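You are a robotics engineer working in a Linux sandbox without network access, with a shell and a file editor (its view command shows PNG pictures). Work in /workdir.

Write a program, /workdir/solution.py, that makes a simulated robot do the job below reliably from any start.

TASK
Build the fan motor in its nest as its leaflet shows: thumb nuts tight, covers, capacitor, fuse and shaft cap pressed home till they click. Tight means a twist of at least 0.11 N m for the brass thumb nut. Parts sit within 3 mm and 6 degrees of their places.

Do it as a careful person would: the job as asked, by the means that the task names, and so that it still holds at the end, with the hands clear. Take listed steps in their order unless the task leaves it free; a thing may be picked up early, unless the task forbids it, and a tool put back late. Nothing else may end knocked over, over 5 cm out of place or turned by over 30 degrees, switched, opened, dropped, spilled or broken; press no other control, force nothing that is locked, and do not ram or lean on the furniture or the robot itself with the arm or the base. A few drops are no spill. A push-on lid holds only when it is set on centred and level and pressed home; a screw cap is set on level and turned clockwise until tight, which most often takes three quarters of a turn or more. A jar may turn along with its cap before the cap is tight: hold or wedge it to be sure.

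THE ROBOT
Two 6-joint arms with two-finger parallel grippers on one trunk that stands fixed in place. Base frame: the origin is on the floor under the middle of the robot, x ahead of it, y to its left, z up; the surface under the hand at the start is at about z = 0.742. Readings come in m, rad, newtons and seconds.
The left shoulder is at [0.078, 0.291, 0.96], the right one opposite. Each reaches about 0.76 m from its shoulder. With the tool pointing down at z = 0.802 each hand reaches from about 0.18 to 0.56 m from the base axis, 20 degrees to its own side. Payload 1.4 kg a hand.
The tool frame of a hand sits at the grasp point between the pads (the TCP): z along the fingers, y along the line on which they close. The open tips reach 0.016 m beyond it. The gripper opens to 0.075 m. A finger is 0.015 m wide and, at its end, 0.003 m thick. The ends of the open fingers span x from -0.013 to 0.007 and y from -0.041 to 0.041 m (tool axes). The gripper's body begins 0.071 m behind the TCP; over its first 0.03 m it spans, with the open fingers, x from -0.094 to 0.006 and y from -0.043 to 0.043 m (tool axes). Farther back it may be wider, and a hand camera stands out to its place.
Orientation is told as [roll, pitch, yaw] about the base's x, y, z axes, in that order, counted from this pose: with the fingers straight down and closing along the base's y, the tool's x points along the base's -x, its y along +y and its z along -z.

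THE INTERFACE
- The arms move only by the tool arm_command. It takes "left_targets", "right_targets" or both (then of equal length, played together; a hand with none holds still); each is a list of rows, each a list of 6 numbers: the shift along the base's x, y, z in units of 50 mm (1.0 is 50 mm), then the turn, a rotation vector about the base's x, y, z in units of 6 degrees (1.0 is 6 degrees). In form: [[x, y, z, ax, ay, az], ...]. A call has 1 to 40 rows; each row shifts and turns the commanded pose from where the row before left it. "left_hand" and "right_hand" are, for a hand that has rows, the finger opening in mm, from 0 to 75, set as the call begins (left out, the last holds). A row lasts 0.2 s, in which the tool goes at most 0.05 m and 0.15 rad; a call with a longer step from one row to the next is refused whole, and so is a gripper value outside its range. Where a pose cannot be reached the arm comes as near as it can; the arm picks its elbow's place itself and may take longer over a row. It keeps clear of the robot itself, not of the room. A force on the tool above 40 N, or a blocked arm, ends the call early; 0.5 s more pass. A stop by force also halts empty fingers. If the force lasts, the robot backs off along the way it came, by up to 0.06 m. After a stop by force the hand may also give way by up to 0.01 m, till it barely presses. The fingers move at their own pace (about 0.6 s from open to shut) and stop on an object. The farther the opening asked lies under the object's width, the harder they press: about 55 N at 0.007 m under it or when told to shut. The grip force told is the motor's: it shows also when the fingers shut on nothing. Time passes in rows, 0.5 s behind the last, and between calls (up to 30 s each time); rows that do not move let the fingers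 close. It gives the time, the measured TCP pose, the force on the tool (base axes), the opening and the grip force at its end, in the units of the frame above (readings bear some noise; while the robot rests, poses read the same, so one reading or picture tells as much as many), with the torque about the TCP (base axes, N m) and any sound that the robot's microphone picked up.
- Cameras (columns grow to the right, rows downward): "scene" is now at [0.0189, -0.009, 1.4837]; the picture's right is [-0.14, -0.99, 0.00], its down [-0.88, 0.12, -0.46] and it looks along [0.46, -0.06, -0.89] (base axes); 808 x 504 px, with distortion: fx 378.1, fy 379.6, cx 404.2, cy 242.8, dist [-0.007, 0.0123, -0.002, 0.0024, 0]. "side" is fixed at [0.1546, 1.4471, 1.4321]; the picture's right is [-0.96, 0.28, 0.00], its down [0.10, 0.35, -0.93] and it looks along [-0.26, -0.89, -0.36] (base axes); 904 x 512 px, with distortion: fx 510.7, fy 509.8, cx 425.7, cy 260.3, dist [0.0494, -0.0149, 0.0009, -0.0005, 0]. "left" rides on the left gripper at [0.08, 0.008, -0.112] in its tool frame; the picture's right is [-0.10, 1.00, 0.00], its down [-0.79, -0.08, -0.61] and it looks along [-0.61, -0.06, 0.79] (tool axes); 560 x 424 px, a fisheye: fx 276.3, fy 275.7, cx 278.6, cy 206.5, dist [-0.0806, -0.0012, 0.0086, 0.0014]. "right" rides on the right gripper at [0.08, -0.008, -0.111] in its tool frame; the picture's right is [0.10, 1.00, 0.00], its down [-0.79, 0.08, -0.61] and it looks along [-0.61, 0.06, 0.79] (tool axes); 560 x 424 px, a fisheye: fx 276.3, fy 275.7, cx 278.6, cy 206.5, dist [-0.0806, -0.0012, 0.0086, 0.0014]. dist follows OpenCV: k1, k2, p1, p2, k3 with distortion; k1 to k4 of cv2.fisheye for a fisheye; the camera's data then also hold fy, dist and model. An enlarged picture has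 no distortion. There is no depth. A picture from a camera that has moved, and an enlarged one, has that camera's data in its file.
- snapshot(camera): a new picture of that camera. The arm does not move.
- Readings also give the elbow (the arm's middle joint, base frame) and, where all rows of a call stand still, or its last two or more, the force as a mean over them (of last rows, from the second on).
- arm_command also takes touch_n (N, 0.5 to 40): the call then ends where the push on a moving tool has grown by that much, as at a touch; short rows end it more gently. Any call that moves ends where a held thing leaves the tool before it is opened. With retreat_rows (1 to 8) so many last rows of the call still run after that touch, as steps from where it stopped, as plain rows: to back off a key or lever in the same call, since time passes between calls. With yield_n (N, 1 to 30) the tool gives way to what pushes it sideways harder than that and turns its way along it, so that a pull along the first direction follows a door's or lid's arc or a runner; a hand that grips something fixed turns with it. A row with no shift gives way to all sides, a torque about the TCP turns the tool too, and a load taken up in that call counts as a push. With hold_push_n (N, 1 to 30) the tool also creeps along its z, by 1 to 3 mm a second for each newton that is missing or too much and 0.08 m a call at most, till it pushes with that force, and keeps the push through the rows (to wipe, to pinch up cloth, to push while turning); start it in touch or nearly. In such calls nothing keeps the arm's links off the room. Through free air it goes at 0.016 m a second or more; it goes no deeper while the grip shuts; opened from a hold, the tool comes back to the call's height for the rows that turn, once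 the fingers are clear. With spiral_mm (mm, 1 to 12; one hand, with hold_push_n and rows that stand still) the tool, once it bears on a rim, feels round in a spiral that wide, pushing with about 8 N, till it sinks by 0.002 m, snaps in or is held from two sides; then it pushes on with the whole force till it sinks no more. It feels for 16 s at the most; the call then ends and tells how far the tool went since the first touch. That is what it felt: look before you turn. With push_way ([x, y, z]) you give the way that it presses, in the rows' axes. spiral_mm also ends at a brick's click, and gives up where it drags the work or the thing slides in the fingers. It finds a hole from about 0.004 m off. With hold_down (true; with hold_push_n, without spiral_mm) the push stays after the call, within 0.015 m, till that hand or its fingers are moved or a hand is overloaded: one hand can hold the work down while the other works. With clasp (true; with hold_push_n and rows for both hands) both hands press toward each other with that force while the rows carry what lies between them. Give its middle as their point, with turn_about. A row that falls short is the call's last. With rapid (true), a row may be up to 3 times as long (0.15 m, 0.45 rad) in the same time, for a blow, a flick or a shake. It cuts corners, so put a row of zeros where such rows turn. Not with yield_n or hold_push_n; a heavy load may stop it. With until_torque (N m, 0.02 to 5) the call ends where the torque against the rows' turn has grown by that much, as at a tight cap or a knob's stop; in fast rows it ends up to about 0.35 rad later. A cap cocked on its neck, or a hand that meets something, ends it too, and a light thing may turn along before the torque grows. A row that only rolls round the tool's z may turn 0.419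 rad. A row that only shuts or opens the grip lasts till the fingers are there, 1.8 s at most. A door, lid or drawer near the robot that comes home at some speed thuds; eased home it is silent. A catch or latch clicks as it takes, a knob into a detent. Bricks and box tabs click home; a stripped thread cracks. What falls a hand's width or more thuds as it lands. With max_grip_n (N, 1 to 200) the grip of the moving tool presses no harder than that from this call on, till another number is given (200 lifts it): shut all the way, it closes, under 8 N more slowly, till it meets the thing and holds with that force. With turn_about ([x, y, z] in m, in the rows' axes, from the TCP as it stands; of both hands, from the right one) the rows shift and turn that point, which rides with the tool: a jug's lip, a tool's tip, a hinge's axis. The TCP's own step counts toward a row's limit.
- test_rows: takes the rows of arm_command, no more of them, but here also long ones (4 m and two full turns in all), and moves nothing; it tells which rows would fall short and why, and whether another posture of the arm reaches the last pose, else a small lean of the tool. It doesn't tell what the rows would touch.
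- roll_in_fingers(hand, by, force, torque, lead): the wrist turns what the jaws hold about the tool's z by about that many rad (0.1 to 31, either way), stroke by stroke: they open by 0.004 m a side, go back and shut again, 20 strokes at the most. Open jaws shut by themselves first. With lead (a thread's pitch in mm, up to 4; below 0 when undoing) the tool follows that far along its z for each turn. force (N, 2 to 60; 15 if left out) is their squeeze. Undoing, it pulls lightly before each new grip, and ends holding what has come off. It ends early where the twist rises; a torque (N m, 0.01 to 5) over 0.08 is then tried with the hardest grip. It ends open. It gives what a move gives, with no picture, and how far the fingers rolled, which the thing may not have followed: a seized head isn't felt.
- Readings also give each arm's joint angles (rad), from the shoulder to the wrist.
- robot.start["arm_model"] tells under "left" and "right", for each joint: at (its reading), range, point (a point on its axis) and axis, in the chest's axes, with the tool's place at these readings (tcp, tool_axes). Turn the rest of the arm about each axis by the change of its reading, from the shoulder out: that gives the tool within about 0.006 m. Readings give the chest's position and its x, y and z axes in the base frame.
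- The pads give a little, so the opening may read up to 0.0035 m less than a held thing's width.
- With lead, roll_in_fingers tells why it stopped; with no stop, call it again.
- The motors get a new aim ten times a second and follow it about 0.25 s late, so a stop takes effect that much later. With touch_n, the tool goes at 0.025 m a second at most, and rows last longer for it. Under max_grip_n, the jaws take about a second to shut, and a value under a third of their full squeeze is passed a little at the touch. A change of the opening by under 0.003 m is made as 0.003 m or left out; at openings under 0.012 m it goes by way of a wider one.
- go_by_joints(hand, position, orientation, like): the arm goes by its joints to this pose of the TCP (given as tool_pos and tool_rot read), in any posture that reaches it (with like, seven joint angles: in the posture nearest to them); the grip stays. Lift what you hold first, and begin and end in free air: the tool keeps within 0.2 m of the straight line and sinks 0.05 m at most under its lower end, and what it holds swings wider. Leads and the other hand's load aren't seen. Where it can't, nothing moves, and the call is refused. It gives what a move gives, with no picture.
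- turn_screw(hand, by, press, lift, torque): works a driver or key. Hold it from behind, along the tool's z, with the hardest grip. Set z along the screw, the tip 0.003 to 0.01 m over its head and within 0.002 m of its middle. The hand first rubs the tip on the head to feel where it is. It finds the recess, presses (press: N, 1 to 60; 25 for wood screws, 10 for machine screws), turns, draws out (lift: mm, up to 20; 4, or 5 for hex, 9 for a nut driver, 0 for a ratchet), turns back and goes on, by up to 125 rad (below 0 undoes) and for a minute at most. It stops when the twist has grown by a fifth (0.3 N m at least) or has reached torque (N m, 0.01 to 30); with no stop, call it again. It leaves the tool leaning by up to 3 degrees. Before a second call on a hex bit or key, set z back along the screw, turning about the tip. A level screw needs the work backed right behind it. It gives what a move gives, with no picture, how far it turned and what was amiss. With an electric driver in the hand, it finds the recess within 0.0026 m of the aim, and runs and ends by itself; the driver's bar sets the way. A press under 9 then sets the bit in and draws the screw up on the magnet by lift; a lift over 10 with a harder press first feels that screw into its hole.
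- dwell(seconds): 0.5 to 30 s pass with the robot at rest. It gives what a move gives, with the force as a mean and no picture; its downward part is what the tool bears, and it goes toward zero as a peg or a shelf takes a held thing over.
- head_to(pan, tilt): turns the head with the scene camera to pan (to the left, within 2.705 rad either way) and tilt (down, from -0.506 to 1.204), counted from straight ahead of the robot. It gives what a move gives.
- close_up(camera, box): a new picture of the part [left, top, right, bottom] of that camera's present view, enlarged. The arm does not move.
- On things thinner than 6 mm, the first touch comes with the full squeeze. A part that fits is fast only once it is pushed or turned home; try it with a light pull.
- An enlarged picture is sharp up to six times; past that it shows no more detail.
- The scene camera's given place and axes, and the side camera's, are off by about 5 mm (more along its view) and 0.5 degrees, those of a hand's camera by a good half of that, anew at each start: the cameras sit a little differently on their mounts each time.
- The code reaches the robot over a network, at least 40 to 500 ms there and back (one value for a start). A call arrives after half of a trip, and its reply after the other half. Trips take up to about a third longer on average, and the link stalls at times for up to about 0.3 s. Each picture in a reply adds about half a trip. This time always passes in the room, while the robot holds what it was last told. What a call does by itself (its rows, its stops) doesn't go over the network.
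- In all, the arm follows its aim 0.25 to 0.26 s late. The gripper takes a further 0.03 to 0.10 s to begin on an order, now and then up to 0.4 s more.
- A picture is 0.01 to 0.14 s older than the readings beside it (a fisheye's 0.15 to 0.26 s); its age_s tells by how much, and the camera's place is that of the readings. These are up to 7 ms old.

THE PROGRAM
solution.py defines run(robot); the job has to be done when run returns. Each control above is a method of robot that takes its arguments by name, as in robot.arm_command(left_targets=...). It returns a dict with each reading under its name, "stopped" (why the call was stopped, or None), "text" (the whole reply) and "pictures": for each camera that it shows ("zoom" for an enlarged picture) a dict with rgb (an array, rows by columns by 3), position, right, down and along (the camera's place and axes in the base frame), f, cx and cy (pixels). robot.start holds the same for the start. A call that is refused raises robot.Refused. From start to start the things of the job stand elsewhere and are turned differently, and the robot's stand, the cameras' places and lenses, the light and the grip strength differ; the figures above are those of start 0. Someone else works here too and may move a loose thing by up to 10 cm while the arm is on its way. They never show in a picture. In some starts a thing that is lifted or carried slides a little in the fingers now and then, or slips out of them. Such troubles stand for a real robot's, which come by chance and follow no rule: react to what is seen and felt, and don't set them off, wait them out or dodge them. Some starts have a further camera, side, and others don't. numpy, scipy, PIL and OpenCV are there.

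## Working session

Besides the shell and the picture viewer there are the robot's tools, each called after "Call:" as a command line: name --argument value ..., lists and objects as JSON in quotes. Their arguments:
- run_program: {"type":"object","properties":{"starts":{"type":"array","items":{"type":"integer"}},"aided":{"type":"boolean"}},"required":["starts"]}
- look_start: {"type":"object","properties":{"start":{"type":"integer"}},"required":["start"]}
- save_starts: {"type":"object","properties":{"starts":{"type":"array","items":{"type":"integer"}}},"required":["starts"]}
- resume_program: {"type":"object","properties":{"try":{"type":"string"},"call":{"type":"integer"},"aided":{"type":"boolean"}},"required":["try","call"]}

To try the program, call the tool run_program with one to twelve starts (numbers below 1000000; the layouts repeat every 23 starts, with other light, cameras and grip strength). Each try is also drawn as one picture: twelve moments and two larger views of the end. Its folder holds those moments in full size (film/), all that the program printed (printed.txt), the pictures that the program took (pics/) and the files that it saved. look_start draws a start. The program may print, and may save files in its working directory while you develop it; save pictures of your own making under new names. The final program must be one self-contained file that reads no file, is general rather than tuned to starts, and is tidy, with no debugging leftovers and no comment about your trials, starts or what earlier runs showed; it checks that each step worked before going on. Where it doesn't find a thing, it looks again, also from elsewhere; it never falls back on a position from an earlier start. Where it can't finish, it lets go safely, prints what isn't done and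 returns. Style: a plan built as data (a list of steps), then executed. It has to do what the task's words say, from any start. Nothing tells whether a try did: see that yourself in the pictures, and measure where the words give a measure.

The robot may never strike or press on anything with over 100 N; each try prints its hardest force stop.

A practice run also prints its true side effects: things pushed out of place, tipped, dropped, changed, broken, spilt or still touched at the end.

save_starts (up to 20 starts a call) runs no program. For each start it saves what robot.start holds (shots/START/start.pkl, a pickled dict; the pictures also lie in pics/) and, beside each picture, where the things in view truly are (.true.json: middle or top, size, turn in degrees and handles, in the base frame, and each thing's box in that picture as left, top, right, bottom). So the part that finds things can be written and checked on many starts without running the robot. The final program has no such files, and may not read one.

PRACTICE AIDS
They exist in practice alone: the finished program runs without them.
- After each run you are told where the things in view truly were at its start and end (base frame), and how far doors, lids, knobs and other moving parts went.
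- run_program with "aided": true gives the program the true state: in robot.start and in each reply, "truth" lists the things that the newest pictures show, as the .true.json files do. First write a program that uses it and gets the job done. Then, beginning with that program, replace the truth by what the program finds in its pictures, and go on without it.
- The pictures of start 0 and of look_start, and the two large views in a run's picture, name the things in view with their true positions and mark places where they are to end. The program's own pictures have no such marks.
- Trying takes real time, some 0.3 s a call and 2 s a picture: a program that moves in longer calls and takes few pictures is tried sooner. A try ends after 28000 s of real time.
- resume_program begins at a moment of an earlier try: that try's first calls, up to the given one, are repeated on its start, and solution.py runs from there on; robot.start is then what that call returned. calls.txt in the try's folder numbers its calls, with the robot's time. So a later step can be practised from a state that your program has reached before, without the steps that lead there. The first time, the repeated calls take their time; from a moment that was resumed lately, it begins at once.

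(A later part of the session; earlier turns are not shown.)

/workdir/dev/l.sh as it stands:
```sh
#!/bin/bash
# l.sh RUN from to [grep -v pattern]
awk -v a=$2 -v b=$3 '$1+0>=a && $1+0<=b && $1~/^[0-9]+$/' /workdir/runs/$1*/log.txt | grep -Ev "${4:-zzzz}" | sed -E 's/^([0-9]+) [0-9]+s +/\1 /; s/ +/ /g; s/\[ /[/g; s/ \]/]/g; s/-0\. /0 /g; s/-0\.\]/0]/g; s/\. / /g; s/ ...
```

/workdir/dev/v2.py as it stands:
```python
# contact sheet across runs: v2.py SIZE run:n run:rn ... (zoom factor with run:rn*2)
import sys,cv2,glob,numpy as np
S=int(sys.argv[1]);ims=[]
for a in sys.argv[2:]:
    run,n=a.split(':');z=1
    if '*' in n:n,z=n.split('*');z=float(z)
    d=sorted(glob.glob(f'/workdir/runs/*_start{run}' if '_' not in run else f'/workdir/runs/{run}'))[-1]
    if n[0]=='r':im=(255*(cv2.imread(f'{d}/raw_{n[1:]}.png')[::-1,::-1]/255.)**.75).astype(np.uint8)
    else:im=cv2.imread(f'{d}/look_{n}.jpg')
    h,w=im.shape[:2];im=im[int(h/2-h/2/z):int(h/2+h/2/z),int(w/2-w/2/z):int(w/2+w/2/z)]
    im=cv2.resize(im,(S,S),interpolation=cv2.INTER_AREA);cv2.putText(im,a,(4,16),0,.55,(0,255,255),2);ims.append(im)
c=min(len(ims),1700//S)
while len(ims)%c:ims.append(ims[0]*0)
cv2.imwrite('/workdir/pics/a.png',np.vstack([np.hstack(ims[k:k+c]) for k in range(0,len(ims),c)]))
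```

Call:
run_program --starts '[69,70,71,72,73,75,78,82]'

```text
start 69: the program ran to its end; ended at 2632 s after 969 calls; force stops 0; side effects: none; picture: runs/036_start69/film.png
truly, at the start (base frame, m): stator middle [0.416, 0.197, 0.763], turned 93.0 degrees; rotor middle [0.228, -0.089, 0.809], turned 179.0 degrees; front motor shield middle [0.378, -0.149, 0.756], turned -91.0 degrees; bronze bush middle [0.33, 0.227, 0.752], turned -24.0 degrees; felt ring middle [0.327, 0.165, 0.75], turned 34.0 degrees; red spacer middle [0.456, -0.113, 0.748], turned -16.0 degrees; bronze bush middle [0.535, 0.214, 0.752], turned -158.0 degrees; felt ring middle [0.258, 0.174, 0.75], turned -10.0 degrees; red spacer middle [0.49, 0.253, 0.748], turned -175.0 degrees; brass thumb nut middle [0.524, 0.01, 0.749], turned 156.0 degrees; brass thumb nut middle [0.532, -0.271, 0.749], turned -44.0 degrees; brass thumb nut middle [0.5, -0.115, 0.749], turned 82.0 degrees; brass thumb nut middle [0.311, -0.07, 0.749], turned 128.0 degrees; black bearing cover middle [0.31, 0.086, 0.754], turned -167.0 degrees; blue bearing cover middle [0.259, -0.18, 0.754], turned 12.0 degrees; black capacitor middle [0.289, 0.002, 0.751], turned 65.0 degrees
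truly, at the end (base frame, m): stator middle [0.439, 0.016, 0.801], turned 90.0 degrees; rotor middle [0.44, 0.016, 0.824], turned -121.0 degrees; front motor shield middle [0.44, 0.017, 0.824], turned -90.0 degrees; bronze bush middle [0.44, 0.016, 0.839], turned -5.0 degrees; felt ring middle [0.44, 0.016, 0.763], turned -9.0 degrees; red spacer middle [0.439, 0.016, 0.784], turned 2.0 degrees; bronze bush middle [0.44, 0.016, 0.765], turned 172.0 degrees; felt ring middle [0.44, 0.017, 0.837], turned -55.0 degrees; red spacer middle [0.44, 0.016, 0.817], turned 169.0 degrees; brass thumb nut middle [0.471, -0.016, 0.836], turned 44.0 degrees; brass thumb nut middle [0.408, -0.015, 0.836], turned -104.0 degrees; brass thumb nut middle [0.472, 0.047, 0.836], turned 56.0 degrees; brass thumb nut middle [0.409, 0.048, 0.836], turned 82.0 degrees; black bearing cover middle [0.44, 0.016, 0.768], turned 147.0 degrees; blue bearing cover middle [0.44, 0.017, 0.841], turned 57.0 degrees; black capacitor middle [0.44, -0.05, 0.77], turned -90.0 degrees
done 969 calls

start 70: the program ran to its end; ended at 2527 s after 1001 calls; force stops 0; side effects: none; picture: runs/036_start70/film.png
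truly, at the start (base frame, m): stator middle [0.46, -0.099, 0.763], turned -90.0 degrees; rotor middle [0.549, -0.159, 0.809], turned 103.0 degrees; front motor shield middle [0.44, -0.493, 0.756], turned -91.0 degrees; bronze bush middle [0.639, -0.15, 0.752], turned -9.0 degrees; felt ring middle [0.353, -0.089, 0.75], turned 30.0 degrees; red spacer middle [0.408, -0.177, 0.748], turned 99.0 degrees; bronze bush middle [0.363, -0.143, 0.752], turned 163.0 degrees; felt ring middle [0.309, -0.17, 0.75], turned 104.0 degrees; red spacer middle [0.333, -0.331, 0.748], turned 177.0 degrees; brass thumb nut middle [0.302, -0.061, 0.749], turned -167.0 degrees; brass thumb nut middle [0.401, -0.326, 0.749], turned 125.0 degrees; brass thumb nut middle [0.287, -0.279, 0.749], turned 118.0 degrees; brass thumb nut middle [0.633, -0.482, 0.749], turned -5.0 degrees; black bearing cover middle [0.366, -0.256, 0.754], turned -30.0 degrees; blue bearing cover middle [0.584, -0.386, 0.754], turned -119.0 degrees; black capacitor middle [0.323, -0.446, 0.751], turned 88.0 degrees
truly, at the end (base frame, m): stator middle [0.491, -0.283, 0.801], turned -90.0 degrees; rotor middle [0.491, -0.284, 0.824], turned 89.0 degrees; front motor shield middle [0.491, -0.284, 0.824], turned -90.0 degrees; bronze bush middle [0.491, -0.284, 0.839], turned -24.0 degrees; felt ring middle [0.491, -0.283, 0.837], turned -16.0 degrees; red spacer middle [0.491, -0.284, 0.784], turned 115.0 degrees; bronze bush middle [0.49, -0.284, 0.765], turned 177.0 degrees; felt ring middle [0.49, -0.284, 0.763], turned 77.0 degrees; red spacer middle [0.491, -0.283, 0.817], turned -92.0 degrees; brass thumb nut middle [0.459, -0.315, 0.836], turned 55.0 degrees; brass thumb nut middle [0.522, -0.316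, 0.836], turned 66.0 degrees; brass thumb nut middle [0.522, -0.253, 0.836], turned -4.0 degrees; brass thumb nut middle [0.459, -0.252, 0.836], turned -18.0 degrees; black bearing cover middle [0.49, -0.284, 0.768], turned -30.0 degrees; blue bearing cover middle [0.491, -0.284, 0.841], turned -118.0 degrees; black capacitor middle [0.49, -0.35, 0.77], turned 90.0 degrees
done 1001 calls

start 71: the program ran to its end; ended at 3005 s after 1081 calls; force stops 0; side effects: none; picture: runs/036_start71/film.png
truly, at the start (base frame, m): stator middle [0.425, 0.133, 0.763], turned -100.0 degrees; rotor middle [0.674, -0.06, 0.809], turned -100.0 degrees; front motor shield middle [0.643, -0.232, 0.756], turned 15.0 degrees; bronze bush middle [0.278, -0.043, 0.752], turned -5.0 degrees; felt ring middle [0.549, 0.079, 0.75], turned 139.0 degrees; red spacer middle [0.296, 0.035, 0.748], turned 85.0 degrees; bronze bush middle [0.456, -0.079, 0.752], turned 23.0 degrees; felt ring middle [0.372, 0.018, 0.75], turned 121.0 degrees; red spacer middle [0.416, -0.061, 0.748], turned -86.0 degrees; brass thumb nut middle [0.587, -0.134, 0.749], turned 159.0 degrees; brass thumb nut middle [0.533, -0.161, 0.749], turned 165.0 degrees; brass thumb nut middle [0.621, 0.012, 0.749], turned -139.0 degrees; brass thumb nut middle [0.559, -0.197, 0.749], turned 137.0 degrees; black bearing cover middle [0.359, -0.077, 0.754], turned -48.0 degrees; blue bearing cover middle [0.464, -0.137, 0.754], turned 134.0 degrees; black capacitor middle [0.504, -0.244, 0.751], turned 13.0 degrees
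truly, at the end (base frame, m): stator middle [0.512, -0.031, 0.801], turned -135.0 degrees; rotor middle [0.512, -0.032, 0.824], turned -80.0 degrees; front motor shield middle [0.512, -0.032, 0.824], turned 45.0 degrees; bronze bush middle [0.512, -0.032, 0.839], turned -79.0 degrees; felt ring middle [0.512, -0.031, 0.763], turned -163.0 degrees; red spacer middle [0.512, -0.031, 0.817], turned 60.0 degrees; bronze bush middle [0.512, -0.031, 0.765], turned -54.0 degrees; felt ring middle [0.512, -0.032, 0.837], turned 86.0 degrees; red spacer middle [0.512, -0.032, 0.784], turned -102.0 degrees; brass thumb nut middle [0.468, -0.031, 0.836], turned 111.0 degrees; brass thumb nut middle [0.557, -0.031, 0.836], turned 161.0 degrees; brass thumb nut middle [0.512, -0.076, 0.836], turned 91.0 degrees; black bearing cover middle [0.512, -0.031, 0.768], turned -123.0 degrees; blue bearing cover middle [0.512, -0.032, 0.841], turned 134.0 degrees; black capacitor middle [0.559, -0.078, 0.771], turned -46.0 degrees; white thermal fuse middle [0.466, 0.016, 0.767], turned 134.0 degrees
GAVE UP at 5 set the capacitor in call 171
done 1081 calls

start 72: the program ran to its end; ended at 2622 s after 970 calls; force stops 0; side effects: none; picture: runs/036_start72/film.png
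truly, at the start (base frame, m): stator middle [0.432, 0.137, 0.763], turned -84.0 degrees; rotor middle [0.608, -0.015, 0.809], turned -176.0 degrees; front motor shield middle [0.414, -0.22, 0.756], turned -89.0 degrees; bronze bush middle [0.462, -0.15, 0.752], turned -112.0 degrees; felt ring middle [0.524, 0.123, 0.75], turned 88.0 degrees; red spacer middle [0.287, -0.162, 0.748], turned -127.0 degrees; bronze bush middle [0.617, 0.148, 0.752], turned -107.0 degrees; felt ring middle [0.316, 0.068, 0.75], turned 142.0 degrees; red spacer middle [0.62, 0.1, 0.748], turned 92.0 degrees; brass thumb nut middle [0.484, -0.286, 0.749], turned -50.0 degrees; brass thumb nut middle [0.571, -0.147, 0.749], turned 25.0 degrees; brass thumb nut middle [0.63, -0.151, 0.749], turned -51.0 degrees; brass thumb nut middle [0.398, -0.029, 0.749], turned 22.0 degrees; black bearing cover middle [0.333, -0.005, 0.754], turned -45.0 degrees; blue bearing cover middle [0.281, -0.3, 0.754], turned 118.0 degrees; black capacitor middle [0.295, -0.224, 0.751], turned 93.0 degrees
truly, at the end (base frame, m): stator middle [0.489, -0.034, 0.801], turned -90.0 degrees; rotor middle [0.49, -0.033, 0.824], turned 86.0 degrees; front motor shield middle [0.49, -0.033, 0.824], turned -90.0 degrees; bronze bush middle [0.49, -0.034, 0.765], turned -81.0 degrees; felt ring middle [0.491, -0.034, 0.763], turned 37.0 degrees; red spacer middle [0.491, -0.034, 0.817], turned -69.0 degrees; bronze bush middle [0.49, -0.033, 0.839], turned -108.0 degrees; felt ring middle [0.49, -0.033, 0.837], turned 113.0 degrees; red spacer middle [0.49, -0.034, 0.784], turned 59.0 degrees; brass thumb nut middle [0.459, -0.065, 0.836], turned -56.0 degrees; brass thumb nut middle [0.522, -0.002, 0.836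], turned -3.0 degrees; brass thumb nut middle [0.459, -0.002, 0.836], turned -82.0 degrees; brass thumb nut middle [0.522, -0.065, 0.836], turned -15.0 degrees; black bearing cover middle [0.49, -0.034, 0.768], turned -31.0 degrees; blue bearing cover middle [0.49, -0.033, 0.841], turned 72.0 degrees; black capacitor middle [0.49, -0.1, 0.77], turned -89.0 degrees
done 970 calls

start 73: the program ran to its end; ended at 2918 s after 971 calls; force stops 0; side effects: none; picture: runs/036_start73/film.png
truly, at the start (base frame, m): stator middle [0.46, -0.099, 0.763], turned -90.0 degrees; rotor middle [0.334, -0.63, 0.765], turned 152.0 degrees; front motor shield middle [0.449, -0.467, 0.756], turned 170.0 degrees; bronze bush middle [0.321, -0.239, 0.752], turned 117.0 degrees; felt ring middle [0.615, -0.283, 0.75], turned 70.0 degrees; red spacer middle [0.372, -0.259, 0.748], turned -75.0 degrees; bronze bush middle [0.655, -0.222, 0.752], turned 100.0 degrees; felt ring middle [0.578, -0.346, 0.75], turned 113.0 degrees; red spacer middle [0.31, -0.194, 0.748], turned -63.0 degrees; brass thumb nut middle [0.32, -0.076, 0.749], turned 109.0 degrees; brass thumb nut middle [0.361, -0.376, 0.749], turned 115.0 degrees; brass thumb nut middle [0.374, -0.319, 0.749], turned 29.0 degrees; brass thumb nut middle [0.534, -0.541, 0.749], turned 155.0 degrees; black bearing cover middle [0.637, -0.156, 0.754], turned 81.0 degrees; blue bearing cover middle [0.38, -0.193, 0.754], turned -174.0 degrees; black capacitor middle [0.324, -0.327, 0.751], turned -94.0 degrees
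truly, at the end (base frame, m): stator middle [0.491, -0.284, 0.801], turned -90.0 degrees; rotor middle [0.49, -0.284, 0.824], turned -119.0 degrees; front motor shield middle [0.49, -0.283, 0.824], turned 180.0 degrees; bronze bush middle [0.49, -0.284, 0.765], turned 117.0 degrees; felt ring middle [0.489, -0.283, 0.837], turned -8.0 degrees; red spacer middle [0.49, -0.284, 0.784], turned -92.0 degrees; bronze bush middle [0.489, -0.283, 0.839], turned 71.0 degrees; felt ring middle [0.491, -0.284, 0.763], turned 175.0 degrees; red spacer middle [0.49, -0.283, 0.817], turned -125.0 degrees; brass thumb nut middle [0.458, -0.315, 0.836], turned -16.0 degrees; brass thumb nut middle [0.522, -0.253, 0.836], turned 61.0 degrees; brass thumb nut middle [0.521, -0.316, 0.836], turned 1.0 degrees; brass thumb nut middle [0.459, -0.252, 0.836], turned 173.0 degrees; black bearing cover middle [0.49, -0.284, 0.768], turned 170.0 degrees; blue bearing cover middle [0.49, -0.283, 0.841], turned 170.0 degrees; black capacitor middle [0.49, -0.35, 0.77], turned 91.0 degrees
done 971 calls

start 75: the program ran to its end; ended at 2543 s after 955 calls; force stops 0; side effects: none; picture: runs/036_start75/film.png
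truly, at the start (base frame, m): stator middle [0.352, 0.282, 0.763], turned -47.0 degrees; rotor middle [0.648, 0.073, 0.764], turned -134.0 degrees; front motor shield middle [0.563, -0.113, 0.756], turned 144.0 degrees; bronze bush middle [0.281, 0.112, 0.752], turned 156.0 degrees; felt ring middle [0.314, 0.181, 0.75], turned 121.0 degrees; red spacer middle [0.304, 0.029, 0.748], turned 77.0 degrees; bronze bush middle [0.245, 0.089, 0.752], turned 72.0 degrees; felt ring middle [0.333, -0.052, 0.75], turned 29.0 degrees; red spacer middle [0.543, 0.015, 0.748], turned 14.0 degrees; brass thumb nut middle [0.249, 0.151, 0.749], turned -76.0 degrees; brass thumb nut middle [0.489, -0.227, 0.749], turned 14.0 degrees; brass thumb nut middle [0.593, 0.133, 0.749], turned -39.0 degrees; brass thumb nut middle [0.456, -0.164, 0.749], turned 147.0 degrees; black bearing cover middle [0.411, -0.109, 0.754], turned 120.0 degrees; blue bearing cover middle [0.485, -0.04, 0.754], turned 151.0 degrees; black capacitor middle [0.391, -0.013, 0.751], turned 23.0 degrees
truly, at the end (base frame, m): stator middle [0.44, 0.111, 0.801], turned -45.0 degrees; rotor middle [0.44, 0.111, 0.824], turned -32.0 degrees; front motor shield middle [0.44, 0.111, 0.824], turned -135.0 degrees; bronze bush middle [0.441, 0.111, 0.765], turned -129.0 degrees; felt ring middle [0.441, 0.111, 0.763], turned 105.0 degrees; red spacer middle [0.44, 0.111, 0.817], turned 91.0 degrees; bronze bush middle [0.44, 0.111, 0.839], turned 117.0 degrees; felt ring middle [0.44, 0.111, 0.837], turned 54.0 degrees; brass thumb nut middle [0.441, 0.155, 0.836], turned -42.0 degrees; brass thumb nut middle [0.441, 0.066, 0.836], turned -22.0 degrees; brass thumb nut middle [0.485, 0.11, 0.836], turned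 171.0 degrees; brass thumb nut middle [0.396, 0.111, 0.836], turned 152.0 degrees; black bearing cover middle [0.441, 0.111, 0.768], turned -162.0 degrees; blue bearing cover middle [0.44, 0.111, 0.841], turned 136.0 degrees; black capacitor middle [0.487, 0.064, 0.77], turned -46.0 degrees; white thermal fuse middle [0.395, 0.158, 0.767], turned 135.0 degrees
done 955 calls

start 78: the program ran to its end; ended at 2824 s after 987 calls; force stops 0; side effects: none; picture: runs/036_start78/film.png
truly, at the start (base frame, m): stator middle [0.366, 0.235, 0.763], turned 24.0 degrees; rotor middle [0.708, -0.008, 0.809], turned 77.0 degrees; front motor shield middle [0.496, -0.106, 0.756], turned 145.0 degrees; bronze bush middle [0.274, 0.031, 0.752], turned -172.0 degrees; felt ring middle [0.303, 0.087, 0.75], turned -76.0 degrees; red spacer middle [0.253, 0.171, 0.748], turned 132.0 degrees; bronze bush middle [0.225, 0.139, 0.752], turned 165.0 degrees; felt ring middle [0.55, 0.172, 0.75], turned 27.0 degrees; red spacer middle [0.41, -0.061, 0.748], turned 177.0 degrees; brass thumb nut middle [0.589, 0.075, 0.749], turned -138.0 degrees; brass thumb nut middle [0.69, -0.053, 0.749], turned 71.0 degrees; brass thumb nut middle [0.594, -0.155, 0.749], turned 66.0 degrees; brass thumb nut middle [0.456, -0.206, 0.749], turned -157.0 degrees; black bearing cover middle [0.317, -0.028, 0.754], turned -153.0 degrees; blue bearing cover middle [0.361, 0.038, 0.754], turned 25.0 degrees; black capacitor middle [0.444, 0.003, 0.751], turned 38.0 degrees
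truly, at the end (base frame, m): stator middle [0.477, 0.075, 0.801], turned -45.0 degrees; rotor middle [0.476, 0.074, 0.824], turned 92.0 degrees; front motor shield middle [0.477, 0.074, 0.824], turned 135.0 degrees; bronze bush middle [0.476, 0.074, 0.765], turned -99.0 degrees; felt ring middle [0.477, 0.073, 0.837], turned -45.0 degrees; red spacer middle [0.477, 0.074, 0.817], turned 73.0 degrees; bronze bush middle [0.476, 0.074, 0.839], turned -135.0 degrees; felt ring middle [0.477, 0.075, 0.763], turned 7.0 degrees; red spacer middle [0.476, 0.074, 0.784], turned -133.0 degrees; brass thumb nut middle [0.521, 0.074, 0.836], turned -168.0 degrees; brass thumb nut middle [0.477, 0.119, 0.836], turned 39.0 degrees; brass thumb nut middle [0.432, 0.075, 0.836], turned 50.0 degrees; brass thumb nut middle [0.477, 0.03, 0.836], turned -175.0 degrees; black bearing cover middle [0.477, 0.074, 0.768], turned -78.0 degrees; blue bearing cover middle [0.477, 0.074, 0.841], turned 55.0 degrees; black capacitor middle [0.523, 0.028, 0.77], turned 134.0 degrees
done 987 calls

start 82: the program ran to its end; ended at 642 s after 273 calls; force stops 0; side effects: mo base tipped; mo bush0 is still touched; mo base is still touched; mo fuse does not stay where it was left; mo capacitor does not stay where it was left; mo base does not stay where it was left; picture: runs/036_start82/film.png
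truly, at the start (base frame, m): stator middle [0.359, 0.226, 0.763], turned -45.0 degrees; rotor middle [0.576, 0.197, 0.809], turned 113.0 degrees; front motor shield middle [0.599, -0.045, 0.756], turned -57.0 degrees; bronze bush middle [0.438, -0.053, 0.752], turned -101.0 degrees; felt ring middle [0.285, 0.112, 0.75], turned -122.0 degrees; red spacer middle [0.401, -0.093, 0.748], turned -78.0 degrees; bronze bush middle [0.224, 0.102, 0.752], turned 164.0 degrees; felt ring middle [0.445, 0.304, 0.75], turned 105.0 degrees; red spacer middle [0.34, 0.088, 0.748], turned 123.0 degrees; brass thumb nut middle [0.618, 0.134, 0.749], turned 15.0 degrees; brass thumb nut middle [0.719, -0.075, 0.749], turned -6.0 degrees; brass thumb nut middle [0.477, 0.258, 0.749], turned 24.0 degrees; brass thumb nut middle [0.554, -0.224, 0.749], turned -68.0 degrees; black bearing cover middle [0.593, -0.177, 0.754], turned 104.0 degrees; blue bearing cover middle [0.399, 0.058, 0.754], turned 74.0 degrees; black capacitor middle [0.514, -0.117, 0.751], turned -130.0 degrees
truly, at the end (base frame, m): stator middle [0.368, 0.238, 0.763], turned -38.0 degrees; rotor middle [0.576, 0.197, 0.809], turned 113.0 degrees; front motor shield middle [0.599, -0.045, 0.756], turned -57.0 degrees; bronze bush middle [0.131, 0.518, 0.949], turned 9.0 degrees; felt ring middle [0.285, 0.112, 0.75], turned -122.0 degrees; red spacer middle [0.401, -0.093, 0.748], turned -78.0 degrees; bronze bush middle [0.224, 0.102, 0.752], turned 164.0 degrees; felt ring middle [0.129, 0.515, 0.946], turned -19.0 degrees; red spacer middle [0.34, 0.088, 0.748], turned 123.0 degrees; brass thumb nut middle [0.618, 0.134, 0.749], turned 15.0 degrees; brass thumb nut middle [0.719, -0.075, 0.749],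 turned -6.0 degrees; brass thumb nut middle [0.48, 0.263, 0.751], turned 2.0 degrees; brass thumb nut middle [0.554, -0.224, 0.749], turned -68.0 degrees; black bearing cover middle [0.593, -0.177, 0.754], turned 104.0 degrees; blue bearing cover middle [0.399, 0.058, 0.754], turned 74.0 degrees; black capacitor middle [0.179, 0.55, 0.92], turned 31.0 degrees
GAVE UP at 9 set the felt ring in call 273
```

```bash
cd /workdir; bash dev/s.sh 036 | sed -E 's/ \(snap\)/✓/g; s/@[0-9]+//g' | cut -c1-1700
```

```text
# 036_start69
0 find lost []; 1 find; 2 find; 3 fuse r10>10* r54>-36* r24>24* l28>28 l28>30^r✓; 5 capacitor r22>22* r-30>60 r-30>57^^r✓; 7 bush l16>16 l16>16^^r; 9 felt l-16>-16 [201 stop the held thing left th] l-16>-17^r; 10 black l-20>-20 l-20>-20^^; 11 press THUMB✓; 12 spacer r12>12 r12>12^r; 13 gather; 14 stator l24>24 l24>24^; 15 rotor l16>16 l16>15^^r^^r; 16 spacer l24>24 l24>24^^; 17 shield r28>28 r28>28^r^^r; 18 nut r44>44 r44>44^; 19 screw tw0.256/86; 20 nut r20>20 r20>20^^; 21 screw tw0.309/75; 22 nut r12>12 r12>12^; 23 screw tw0.179/180; 24 nut r12>12 r12>12^; 25 screw tw0.208/180; 26 bush l16>16 l16>16 [783 stop the held thing left th] !784 stopped in row 4 (left hand): the held thing left the t lost [] l16>16 l16>16^^; 28 felt r16>16 r17>16^^; 29 blue l16>16 l17>17^^r^^✓; 31 shaft r14>14* OTHERWISE r50>-40* l16>16 l17>19^^rrrrrrr✓; 33 put | end 969 2631s
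# 036_start70
0 find lost []; 1 find; 2 find; 3 fuse r6>6* r-38>52* r-38>-18* r6>6* r-38>52* r8>8 r8>9^rr✓; 5 capacitor r-38>52* r8>8 r8>8^rr✓; 7 bush r16>16 r16>16^r; 9 felt r56>56 [225 stop the held thing left th] r56>58^r; 10 black r56>56 r56>57^r✓; 12 spacer r8>8 r8>8^r; 13 gather NONE r42>42 lost []; 14 stator r24>24 r23>24^; 15 rotor r16>16 r16>14^^; 16 spacer r24>24 r24>24^; 17 shield r28>28 r28>28^^^^; 18 nut r24>24 r24>24^; 19 screw tw0.288/124; 20 nut r12>12 r13>13^rrr; 21 screw tw0.226/112; 22 nut r32>32 r32>32^^; 23 screw tw0.245/139; 24 nut r12>12 r12>12^; 25 screw tw0.267/146; 26 bush r32>32 r31>32^; 28 felt r12>12 r13>11^^; 29 blue r20>20 r20>20^^^^✓; 31 shaft r-34>56 r-37>51^rrrrrrrrrrrr !933 the shaft cap does not go in r54>53* lost [] r12>12 OTHERWISE r53>-38* r-34>56 r-35>57^✓; 33 put | end 1001 2526s
# 036_start71
0 find lost []; 1 find; 2 find; 3 fuse r10>10* l-34>56 l-34>52^r✓; 5 capacitor r2>2* r50>-40* r20>20 r20>22^r !155 the capacitor is not in its seat lost [] NONE NONE NONE NONE NONE !160 no grasp brings the capacitor to its place lost [] NONE NONE l50>50 !166 the capacitor is not where it was lost []; 7 bush r16>16 r16>16^r; 9 felt l56>56 [216 stop the held thing left th] l56>56^; 10 black r-20>-20 r-20>-20^; 11 press THUMB✓; 12 spacer r20>20 r20>20^^r; 13 gather NONE NONE NONE NONE NONE NONE NONE r53>53 lost [] NONE NONE NONE NONE; 14 stator r24>24 r24>24^^r; 15 rotor r44>44 r44>44^^; 16 spacer r24>24 r24>24^; 17 shield r28>28 r28>28^^^rrr; 18 nut l40>40 l39>40^^; 19 screw tw0.143/30; 20 nut r24>24 r23>24^^; 21 screw tw0.253/120; 22 nut r12>12 r12>12^; 23 screw tw0.243/150; 24 nut r16>16 r16>16^; 25 screw tw0.241/116; 26 bush r24>24 r23>24^; 28 felt r24>24 r25>24^^; 29 blue r24>24 r24>24^^r^^r✓; 31 shaft l-18>72 OTHERWISE r-19>72 OTHERWISE l-19>72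 OTHERWISE r-18>72 OTHERWISE l-19>72 OTHERWISE r-18>72 OTHERWISE l-20>72 OTHERWISE r-17>72 OTHERWISE l-16>76 l-15>75^✓; 33 put | end 1081 3004s
# 036_start72
0 find lost []; 1 find; 2 find; 3 fuse l50>-40* OTHERWISE l5>6* OTHERWISE l2>2* OTHERWISE r2>2* OTHERWISE l2>2* l-38>52 l-38>51^rrr✓; 5 capacitor r2>2* l50>-40* l48>-24* r32>32 r31>31^rr✓; 7 bush r16>16 r16>16^^r; 9 felt l56>56 [212 stop the held thing left th] l57>57^^; 10 black r-20>-20 r-20>-20^^r; 11 press THUMB✓; 12 spacer l32>32 l33>33^^r; 13 gather; 14 stator l28>28 l27>28^; 15 rotor r40>40 r39>40 [340 stop the held thing left th] !341 stopped in row 7 (right hand): the held thing left the  lost [] l-12>76 l-11>79^^r; 16 spacer l28>28 l29>28^^r; 17 shield r28>28 r28>28^^^; 18 nut r24>24 r24>24^; 19 screw tw0.201/71 tw0.245/71; 20 nut r24>24 r23>24^; 21 screw tw0.236/79; 22 nut r28>28 r28>28^^; 23 screw tw0.252/158; 24 nut r12>12 r12>12^^; 25 screw tw0.254/172; 26 bush l28>28 l28>28^; 28 felt r20>20 [889 stop the held thing left th] r21>19^^; 29 blue r20>20 r20>20^^^^✓; 31 shaft r-10>80 r-10>79^✓; 33 put | end 970 2621s
# 036_start73
0 find lost []; 1 find; 2 find; 3 fuse r34>34* r-38>52* r4>4 r3>3^r✓; 5 capacitor r2>2* r50>-40* r8>8 r7>7^r✓; 7 bush r16>16 r16>17^^r; 9 felt r-16>-16 [206 stop the held thing left th] r-15>-16^; 10 black r56>56 r55>56^r; 11 press THUMB✓; 12 spacer r8>8 r8>8^r; 13 gather r22>22; 14 stator r24>24 r24>25^^r; 15 rotor r-29>60 r-29>59^^; 16 spacer r24>24 r25>25^; 17 shield r28>28 r28>28^^^^; 18 nut r12>12 r12>12^; 19 screw tw0.317/139; 20 nut r12>12 r12>12^; 21 screw [578 stop the held thing left th] tw0.000/124 [585 stop the held thing left th] tw0.000/124 [594 stop the held thing left th] tw0.000/124 [601 stop the held thing left th] tw0.000/124 [608 stop the held thing left th] tw0.000/124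 [615 stop the held thing left th] tw0.000/124 [623 stop the held thing left th] tw0.000/124 [630 stop the held thing left th] tw0.000/124 !633 the nut does not come tight lost [] [644 stop the held thing left th] tw0.000/139 [651 stop the held thing left th] tw0.000/139 tw0.246/139; 22 nut r16>16 r16>16^^; 23 screw tw0.239/142; 24 nut r12>12 r12>12^^; 25 screw tw0.244/154; 26 bush r28>28 r26>27^; 28 felt r24>24 [886 stop the held thing left th] r25>24^^; 29 blue r12>12 r12>12^^^^✓; 31 shaft r-26>64 r-26>63^✓; 33 put | end 971 2916s
# 036_start75
0 find lost []; 1 find; 2 find; 3 fuse r42>42* OTHERWISE r54>-36* OTHERWISE r43>46* r-38>52* l28>28 l28>30^r✓; 5 capacitor r50>-40* r12>12* l8>8 l8>8^r✓; 7 bush l16>16 l16>16^^r; 9 felt l-16>-16 [212 stop the held thing left th] l-16>-16^^; 10 black l-20>-20 l-20>-20^^r; 11 press THUMB✓; 12 spacer l20>20 l21>20^^r; 13 gather; 14 stator l24>24 l24>25^; 15 rotor l33>30* l-34>56 l-33>56^^; 16 spacer l24>24 l25>24^; 17 shield r28>28 !396 the shield is not where it was lost [] r36>36 r36>36^r^^; 18 nut l20>20 l19>20^rrrr; 19 screw tw0.257/139; 20 nut l12>12 l13>12^; 21 screw tw0.179/135; 22 nut r20>20 r20>20^rr; 23 screw tw0.173/161; 24 nut r20>20 r21>21^; 25 screw tw0.212/127; 26 bush l12>12 l12>12^; 28 felt l12>12 l13>11^^; 29 blue l16>16 l15>16^^r^^rr✓; 31 shaft l50>-40* l12>12 l12>16^rrrrr✓; 33 put | end 955 2542s
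# 036_start78
0 find lost []; 1 find; 2 find; 3 fuse r10>10* r-38>52* l28>28 l29>31^r✓; 5 capacitor l2>2* l50>-40* l12>12 l12>13^r✓; 7 bush l16>16 l16>16^^r; 9 felt l-16>-16 [209 stop the held thing left th] l-17>-17^r; 10 black l-20>-20 l-20>-20^rr; 11 press THUMB✓; 12 spacer l12>12 l12>12^r; 13 gather; 14 stator l24>24 l24>24^; 15 rotor r56>56 r56>57^^r^^r^^r^^r^^r^^r^^r^^; 16 spacer r28>28 r29>28^rrr; 17 shield l28>28 l28>28^^^; 18 nut l32>32 l33>33^r; 19 screw tw0.198/101; 20 nut r48>48 r47>47^rrr; 21 screw tw0.191/127; 22 nut r20>20 r20>20^rr; 23 screw tw0.166/127; 24 nut r20>20 r21>21^; 25 screw tw0.170/131; 26 bush l16>16 l16>16^^; 28 felt l16>16 [895 stop the held thing left th] l17>15^^; 29 blue l16>16 l16>16^^^^✓; 31 shaft l34>34* OTHERWISE l49>-40* l12>12 l12>14^^✓; 33 put | end 987 2823s
# 036_start82
0 find lost []; 1 find; 2 find; 3 fuse l10>10* l-38>52* l28>28 l28>29^^r✓; 5 capacitor r10>10* OTHERWISE r53>-36* OTHERWISE r9>10* l50>-40* l28>20 l28>20^r; 6 press THUMB✓; 7 bush l16>16 l16>16^^r; 9 felt l-16>-16 [216 stop the held thing left th] l-16>-17^ !232 the felt ring does not sit right lost [] l59>48 l58>39 !250 the hand's camera does not find the nest l37>39* [251 stop the held thing left th] !252 stopped in row 15 (left hand): the held thing left the  l37>39* !256 something is in the way where the felt ring was to be s l43>36* lost ['felt ring'] l-16>-16 !268 the felt ring is not where it was lost ['felt ring'] | end 273 642s
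```

View /workdir/runs/036_start69/film.png

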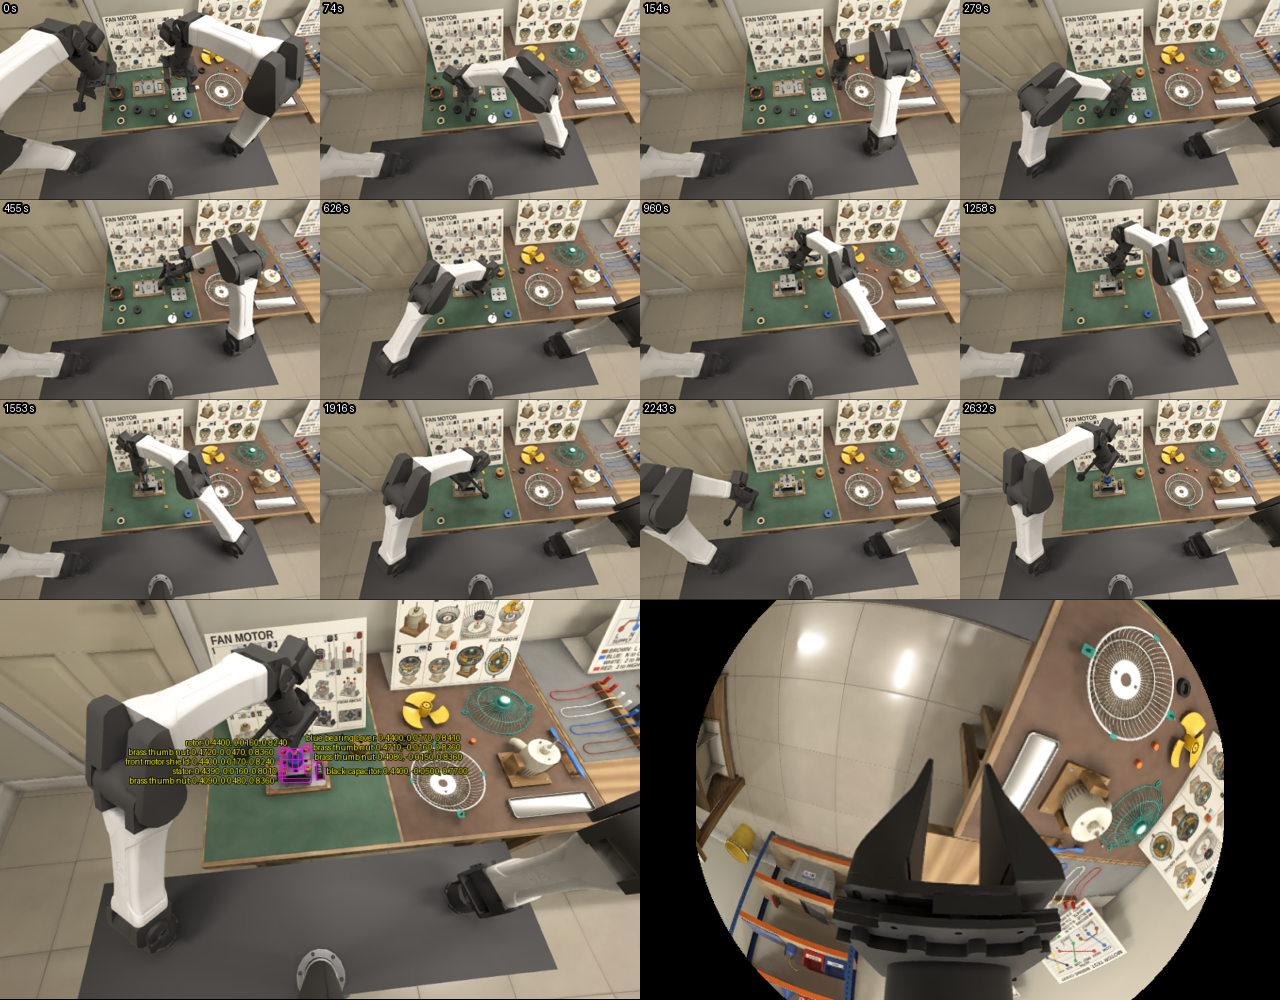

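```bash
cd /workdir; bash dev/l.sh 036_start82 205 256 | cut -c1-135
```

```text
205 l inspect.settle 16 tcp [504.7 118 813.1] F [-0.6 0.5 -0.4] w21.7 g0 
206 see nest ok sup 0.78 n521 d [0 -0.1 -0.4] [0 0 -0.2] 
207 see bush ok sup 0.71 n99 d [-0.8 0.2 1.4] [0.5 0.6 0] at [-0.7 -0.3 13.8] tilt [1.2 0.5] yaw 90.0
207 ==== STEP 8 press the bush home
207 ==== STEP 9 set the felt ring in
207 PLAN felt ring left pitch -16>-16 final True cost 10.5 open 50 goal at [0 0 23] tilt [0 0] yaw 0.0
208 l approach.travel 4 tcp [473.5 131.3 889.9] F [2.9 -1.1 0.6] w21.7 g0 
209 l travel.settle 30 tcp [445 303.4 805.1] F [0.5 -0.1 0.3] w49.6 g0 
210 see felt ring ok sup 0.96 n312 d [-3.3 2.1 1.8] [-0.1 0.3 0.1] at [-187.1 89.3 0] tilt [0 0.1] yaw 44.6
211 l approach.settle 16 tcp [441.2 305.4 802.2] F [0.2 -0.1 -0.7] w49.6 g0 
212 see felt ring ok sup 0.96 n305 d [-0.1 0.4 0.3] [0 0 0] at [-187.3 89.3 0] tilt [0 0.1] yaw 44.6
213 l take.glide 8 tcp [435.1 313.7 786] F [-0.5 -0.6 0.2] w49.6 g0 
214 l home_in.nudge 2 tcp [434.3 312.6 782.3] F [1.3 -0.3 0.2] w49.6 g0 
215 l take.glide 5 tcp [434 311 769.4] F [-0.1 -0.3 0.9] w49.6 g0 
216 STOPPED stopped in row 2 (left hand): the held thing left the tool; the commanded pose is now the measured one
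217 l take.grip 2 tcp [434 311 769.3] F [0.7 -0.3 -0.3] w31.0 g3 
218 l take.settle 20 at [-185.2 88.9 40.2] tilt [-0.4 0.3] yaw 44.9 F [-0.1 0.7 0.1] w31.0 g3 
219 see felt ring ok sup 0.66 n423 d [0.8 -1 -2.1] [-0.3 -0.4 -0.2] at [-184 88.8 38.5] tilt [-0.9 0.2] yaw 44.7
219 PLAN felt ring left pitch -16>-17 final True cost 7.5 open 38 goal at [0 0 23] tilt [0 0] yaw -180.0
221 l travel.settle 48 at [-2.4 -1.4 42.5] tilt [0.4 0.3] yaw -179.8 F [0.5 0.6 -0.2] w31.0 g3 
222 see nest ok sup 0.77 n394 d [0.2 -0.2 -0.6] [-0.2 0.1 0] 
223 see felt ring ok sup 0.76 n434 d [0 0.2 -0.7] [0.1 -0.2 0] at [-2.7 -1.3 42.7] tilt [0.4 -0.1] yaw -179.9
223 see nest ok sup 0.87 n137 d [0.1 0.2 -0.3] [-0.1 0 0] 
224 l home_in.nudge 2 at [-0.2 0.1 41.3] tilt [0 -0.4] yaw -179.8 F [-3.4 0.6 0.5] w31.0 g3 
225 l enter.glide 5 at [-0.7 0 28.8] tilt [-0.1 -0.1] yaw 179.9 F [1.6 -0.3 0.1] w31.0 g3 
226 l lower.rub 17 at [-0.4 0.2 21.5] tilt [0 -0.1] yaw 179.9 F [-1.6 1.6 0] w31.0 g3 
227 l do.let_go 2 tcp [503.5 119.8 792.9] F [-1.3 0.1 -1.2] w31.0 g3 
228 l let_go.grip 2 tcp [503.4 119.6 792.9] F [-1.3 -0.8 -0.6] w38.1 g0 
229 l rise.glide 8 tcp [503.9 119.4 816.9] F [0.4 -0.2 0.3] w38.1 g0 
230 l inspect.settle 16 tcp [502.3 119.9 815.5] F [-0.3 0 -0.4] w38.1 g0 
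231 see nest ok sup 0.77 n396 d [0.4 0.4 -0.2] [0 0 0.2] 
232 see felt ring ok sup 0.80 n442 d [-1.6 -0.5 3.4] [5.5 -13.2 0] at [-0.1 0.3 15.9] tilt [-5.5 -12.9] yaw 179.4
232 PRINT Trouble: the felt ring does not sit right
233 l clear_hands.park 25 tcp [95.8 527.6 999.2] F [0.5 0.8 0.7] w38.1 g0 
237 SURVEY lost []
237 PLAN felt ring left pitch 59>48 final True cost 18.4 open 50 goal at [0 0 27] tilt [0 0] yaw 0.0
239 l travel.settle 43 tcp [460.3 121.9 800.8] F [-1.3 0.2 0.4] w49.9 g0 
240 see felt ring ok sup 0.87 n166 d [0.7 0.1 1.4] [0.4 -1.2 0] at [0 0.5 15.6] tilt [-5.7 -13.5] yaw 179.4
241 l take.glide 14 tcp [491.5 116 797.8] F [-0.9 0 1.2] w49.9 g0 
242 l home_in.nudge 2 tcp [489.8 118.1 794.2] F [-0.1 0.6 0.5] w49.9 g0 
243 l take.glide 5 tcp [489.9 117.7 781.8] F [0.5 -0.7 0.5] w49.9 g0 
244 l take.grip 2 tcp [490 117.4 782] F [-1.4 0.6 4.3] w34.1 g17 
245 l take.settle 20 at [-5.4 -4.9 39.5] tilt [-4.1 -12.2] yaw 179.0 F [0.4 -0.6 -1.8] w33.2 g9 
246 see felt ring ok sup 0.51 n274 d [3.4 -2.2 -1.4] [-1.1 -2.4 -0.4] at [-1.9 -4.3 38.2] tilt [-6.6 -13.1] yaw 178.5
246 see felt ring ok sup 0.74 n274 d [0 0.1 0] [0.2 0 -0.2] at [-3.1 -4.3 40.5] tilt [-12.3 -16.5] yaw 176.6
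246 PLAN felt ring left pitch 58>39 final True cost 10.0 open 40 goal at [0 0 27] tilt [0 0] yaw -165.0
247 l travel.settle 35 at [-6.4 -1.7 36.7] tilt [1.4 0.1] yaw -165.2 F [-0.7 1 -2.4] w33.2 g8 
248 see nest NO sup 0.29 n477 d [6.6 -11.2 10] [-1.4 -1.6 -0.7] 
249 see nest NO sup 0.31 n514 d [-0.9 -0.6 4] [0 -0.4 0.3] 
250 l rise.glide 4 at [-8.9 -3 41.7] tilt [2.1 0.3] yaw -165.3 F [-0.4 0.5 -4] w33.2 g9 
250 PRINT Trouble: the hand's camera does not find the nest
250 PLAN felt ring left pitch 37>39 final False cost 1.6 open 40 goal at [-187.1 99 0] tilt [0 0] yaw -165.3
251 STOPPED stopped in row 15 (left hand): the held thing left the tool; the commanded pose is now the measured one
252 l travel.settle 32 at [-189.5 100.9 47.6] tilt [1.9 0.6] yaw -164.7 F [1.3 0.1 -2.6] w31.6 g45 
252 PRINT Trouble: stopped in row 15 (left hand): the held thing left the tool; the commanded pose is now the measured one
252 PLAN felt ring left pitch 37>39 final False cost 2.0 open 39 goal at [-187.1 99 0] tilt [0 0] yaw -164.7
253 l travel.settle 18 at [-185.3 104.6 26.2] tilt [-0.6 -1.1] yaw -164.3 F [0.1 0.1 -2] w31.6 g45 
254 see felt ring ok sup 0.47 n363 d [2.4 -0.1 -1] [-0.8 -2.3 0.2] at [-183.5 106.1 25.4] tilt [-2.8 -2.2] yaw -164.1
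255 l set_aside.rub 24 at [-173.9 114.9 16.2] tilt [-2.8 -3.3] yaw -164.2 F [0.3 0.2 1.6] w31.3 g43 
256 l rise.glide 9 at [-168.1 122.5 55.2] tilt [-4.1 -5] yaw -164.6 F [-0.4 0.2 -1.2] w32.9 g0 
256 PRINT Trouble: something is in the way where the felt ring was to be set down
256 PLAN felt ring left pitch 43>36 final False cost 1.5 open 40 goal at [-208.1 134.5 0] tilt [0 0] yaw -164.6
```

```bash
cd /workdir; python dev/v2.py 420 82:223 82:232 82:r232 82:246 82:r248 82:r254; grep -h "see felt ring" runs/036*/log.txt | grep -E "at \[ *-?[0-9]\.?[0-9]* +-?[0-9]\.?[0-9]* +(1[0-9]|8[0-9]|9[0-9])\." | cut -c1-150 | awk '{$3="";$4="";$5="";print}' | cut -c1-130; cat src/10_solids.py | sed -n 1,30p
```

```text
221 566s    ok sup 0.82 n397 d [-0.4 0.1 0. ] [ 0.2 0.4 -0. ] at [-0.1 -0.5 13.1] tilt [0.2 0.4] yaw 45.0
232 599s    ok sup 0.86 n27 d [ 0. -0. -0.6] [-0.1 0. 0. ] at [-0.1 -0.4 12.7] tilt [0.1 0.4] yaw 45.0
845 2380s    ok sup 0.65 n357 d [ 0. 0.8 -0.7] [ 1.1 -1.3 0. ] at [-0.8 0. 86.4] tilt [ 1.1 -1.2] yaw 45.0
245 540s    ok sup 0.87 n168 d [-0.3 0.6 -0.2] [0.1 0.1 0. ] at [-0.5 -0.4 12.8] tilt [0.1 0.1] yaw 60.0
259 574s    ok sup 0.73 n168 d [ 0.3 0.6 -0.5] [-0.1 0.3 -0. ] at [-0.7 -0.3 12.8] tilt [0.1 0.2] yaw 60.0
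264 581s    ok sup 0.99 n65 d [-0.1 -0.1 -0.1] [ 0. 0. -0.] at [-0.7 -0.4 12.8] tilt [0.1 0.2] yaw 60.0
844 2225s    ok sup 0.66 n392 d [ 0.8 0.3 -0.6] [ 0.3 -2. 0. ] at [-0.3 0.7 86.6] tilt [ 0.3 -2. ] yaw 45.0
233 589s    ok sup 0.84 n198 d [-0.4 0.4 0.4] [-0.2 0. -0. ] at [-0.4 0.1 13.3] tilt [-0.1 0.1] yaw 105.0
247 635s    ok sup 0.78 n14 d [ 0.5 0.1 -0.1] [ 0.1 0. -0. ] at [-0.2 0.5 12.9] tilt [-0.1 0.1] yaw 105.0
250 640s    ok sup 0.99 n25 d [-0.3 1. -1.3] [0.1 0.1 0. ] at [-0.5 0.6 12.8] tilt [-0. 0.1] yaw 105.0
963 2684s    ok sup 0.68 n334 d [ 0.5 -0.4 -0.8] [ 0.5 -1.4 -0. ] at [ 0.6 0.1 86.3] tilt [-0.6 -1.4] yaw 15.0
229 563s    ok sup 0.81 n188 d [ 0.5 0.1 -0.2] [-0. 0. 0.] at [-0.1 0.4 12.8] tilt [-0. 0.] yaw 45.0
246 612s    ok sup 0.89 n12 d [ 0.9 -1.3 -0.7] [-0.1 -0. -0. ] at [ 0.9 1.2 12.5] tilt [-0. 0.] yaw 45.0
252 620s    ok sup 0.98 n9 d [-0.4 0.3 0.4] [0. 0. 0.] at [ 0.7 1. 12.6] tilt [-0. 0.1] yaw 45.0
906 2493s    ok sup 0.64 n358 d [ 0.1 0.8 -0.7] [ 0.6 -1.2 0. ] at [-0.7 0.1 86.5] tilt [ 0.6 -1.2] yaw 60.0
224 580s    ok sup 0.76 n426 d [ 0.5 0.1 -0.1] [ 0.1 -0.5 0. ] at [-0.1 0.6 13. ] tilt [ 0.1 -0.5] yaw 150.0
244 635s    ok sup 0.72 n156 d [-0.1 0.3 -0.1] [0.4 0.4 0. ] at [-0.3 0.4 12.9] tilt [ 0.3 -0.3] yaw 150.0
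247 643s    ok sup 0.74 n192 d [ 0.1 0.3 -0.2] [-0.2 0.4 0. ] at [-0.3 0.4 12.9] tilt [ 0.2 -0.1] yaw 150.0
254 655s    ok sup 0.99 n47 d [-0.6 0.7 -0.2] [0.2 0.1 0. ] at [-0.5 0.2 12.8] tilt [ 0.3 -0.1] yaw 150.0
904 2762s    ok sup 0.68 n314 d [ 0.4 -0.3 -0.5] [-0.4 -0.9 -0. ] at [ 0.3 0.3 86.6] tilt [-0.4 -0.9] yaw 15.0
229 544s    ok sup 0.74 n414 d [ 0.5 -0. 0.4] [-0.5 0.4 0. ] at [ 0.4 0.2 13.3] tilt [-0.1 0.7] yaw 30.0
246 587s    NO sup 0.50 n42 d [-0.3 0.2 0.9] [-0.7 -0.1 0.1] at [ 0.4 0.2 13. ] tilt [-0. 0.7] yaw 30.0
252 595s    NO sup 0.00 n0 d [0. 0. 0.] [0. 0. 0.] at [ 0.4 0.2 13. ] tilt [-0. 0.7] yaw 30.0
849 2340s    ok sup 0.65 n397 d [ 0.4 -0.3 -0.3] [-0.8 -0.9 -0. ] at [ 0.5 0. 86.8] tilt [-1.2 -0.1] yaw 60.0
230 592s    ok sup 0.84 n405 d [ 0.4 0.1 -0.4] [ 0.7 -0.3 -0. ] at [ 0.1 0.4 12.7] tilt [ 0.3 -0.7] yaw 30.0
245 637s    ok sup 0.94 n31 d [-0. 0.1 -0.2] [-0.1 0.1 0. ] at [ 0.1 0.4 12.9] tilt [ 0.3 -0.6] yaw 30.0
248 643s    ok sup 0.65 n9 d [0.1 0.6 1. ] [ 0. -0. 0.] at [ 0. 0.6 13.3] tilt [ 0.3 -0.6] yaw 30.0
253 651s    NO sup 0.00 n0 d [0. 0. 0.] [0. 0. 0.] at [ 0. 0.6 13.4] tilt [ 0.3 -0.6] yaw 30.0
256 656s    NO sup 0.00 n0 d [0. 0. 0.] [0. 0. 0.] at [ 0. 0.6 13.4] tilt [ 0.3 -0.6] yaw 30.0
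910 2644s    ok sup 0.68 n343 d [ 0.4 0.2 -0.6] [-0.9 -1.5 0. ] at [ 0.3 0.4 86.4] tilt [-1.7 -0.4] yaw 75.0
232 534s    ok sup 0.80 n442 d [-1.6 -0.5 3.4] [ 5.5 -13.2 0. ] at [-0.1 0.3 15.9] tilt [ -5.5 -12.9] yaw 179.4
240 556s    ok sup 0.87 n166 d [0.7 0.1 1.4] [ 0.4 -1.2 0. ] at [-0. 0.5 15.6] tilt [ -5.7 -13.5] yaw 179.4

# ---------------------------------------------------------------- solids

class Hull:
    """A convex solid round some points (mm). It hides edges and takes up room."""

    def __init__(self, points):
        self.corners = np.asarray(points, float) * MM
        self.planes = np.unique(ConvexHull(self.corners).equations.round(7), axis=0)
        self.bore = None
        self.bound()

    def bound(self):
        self.middle = (self.corners.min(0) + self.corners.max(0)) / 2
        self.radius = np.linalg.norm(self.corners - self.middle, axis=1).max()

    @staticmethod
    def span(planes, eye, rays):
        """Where each ray from the eye enters and leaves the planes, as fractions of the ray."""
        rate = rays @ planes[:, :3].T
        rate[np.abs(rate) < 1e-12] = 1e-12
        cut = -(planes[:, :3] @ eye + planes[:, 3]) / rate
        return np.where(rate < 0, cut, -9).max(1), np.where(rate > 0, cut, 9).min(1)

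    def hides(self, eye, points, slack):
        rays = points - eye
        length = np.linalg.norm(rays, axis=1)
        hidden = np.zeros(len(points), bool)
        near = np.linalg.norm(np.cross(rays, self.middle - eye), axis=1) < self.radius * length
        if near.any():
```

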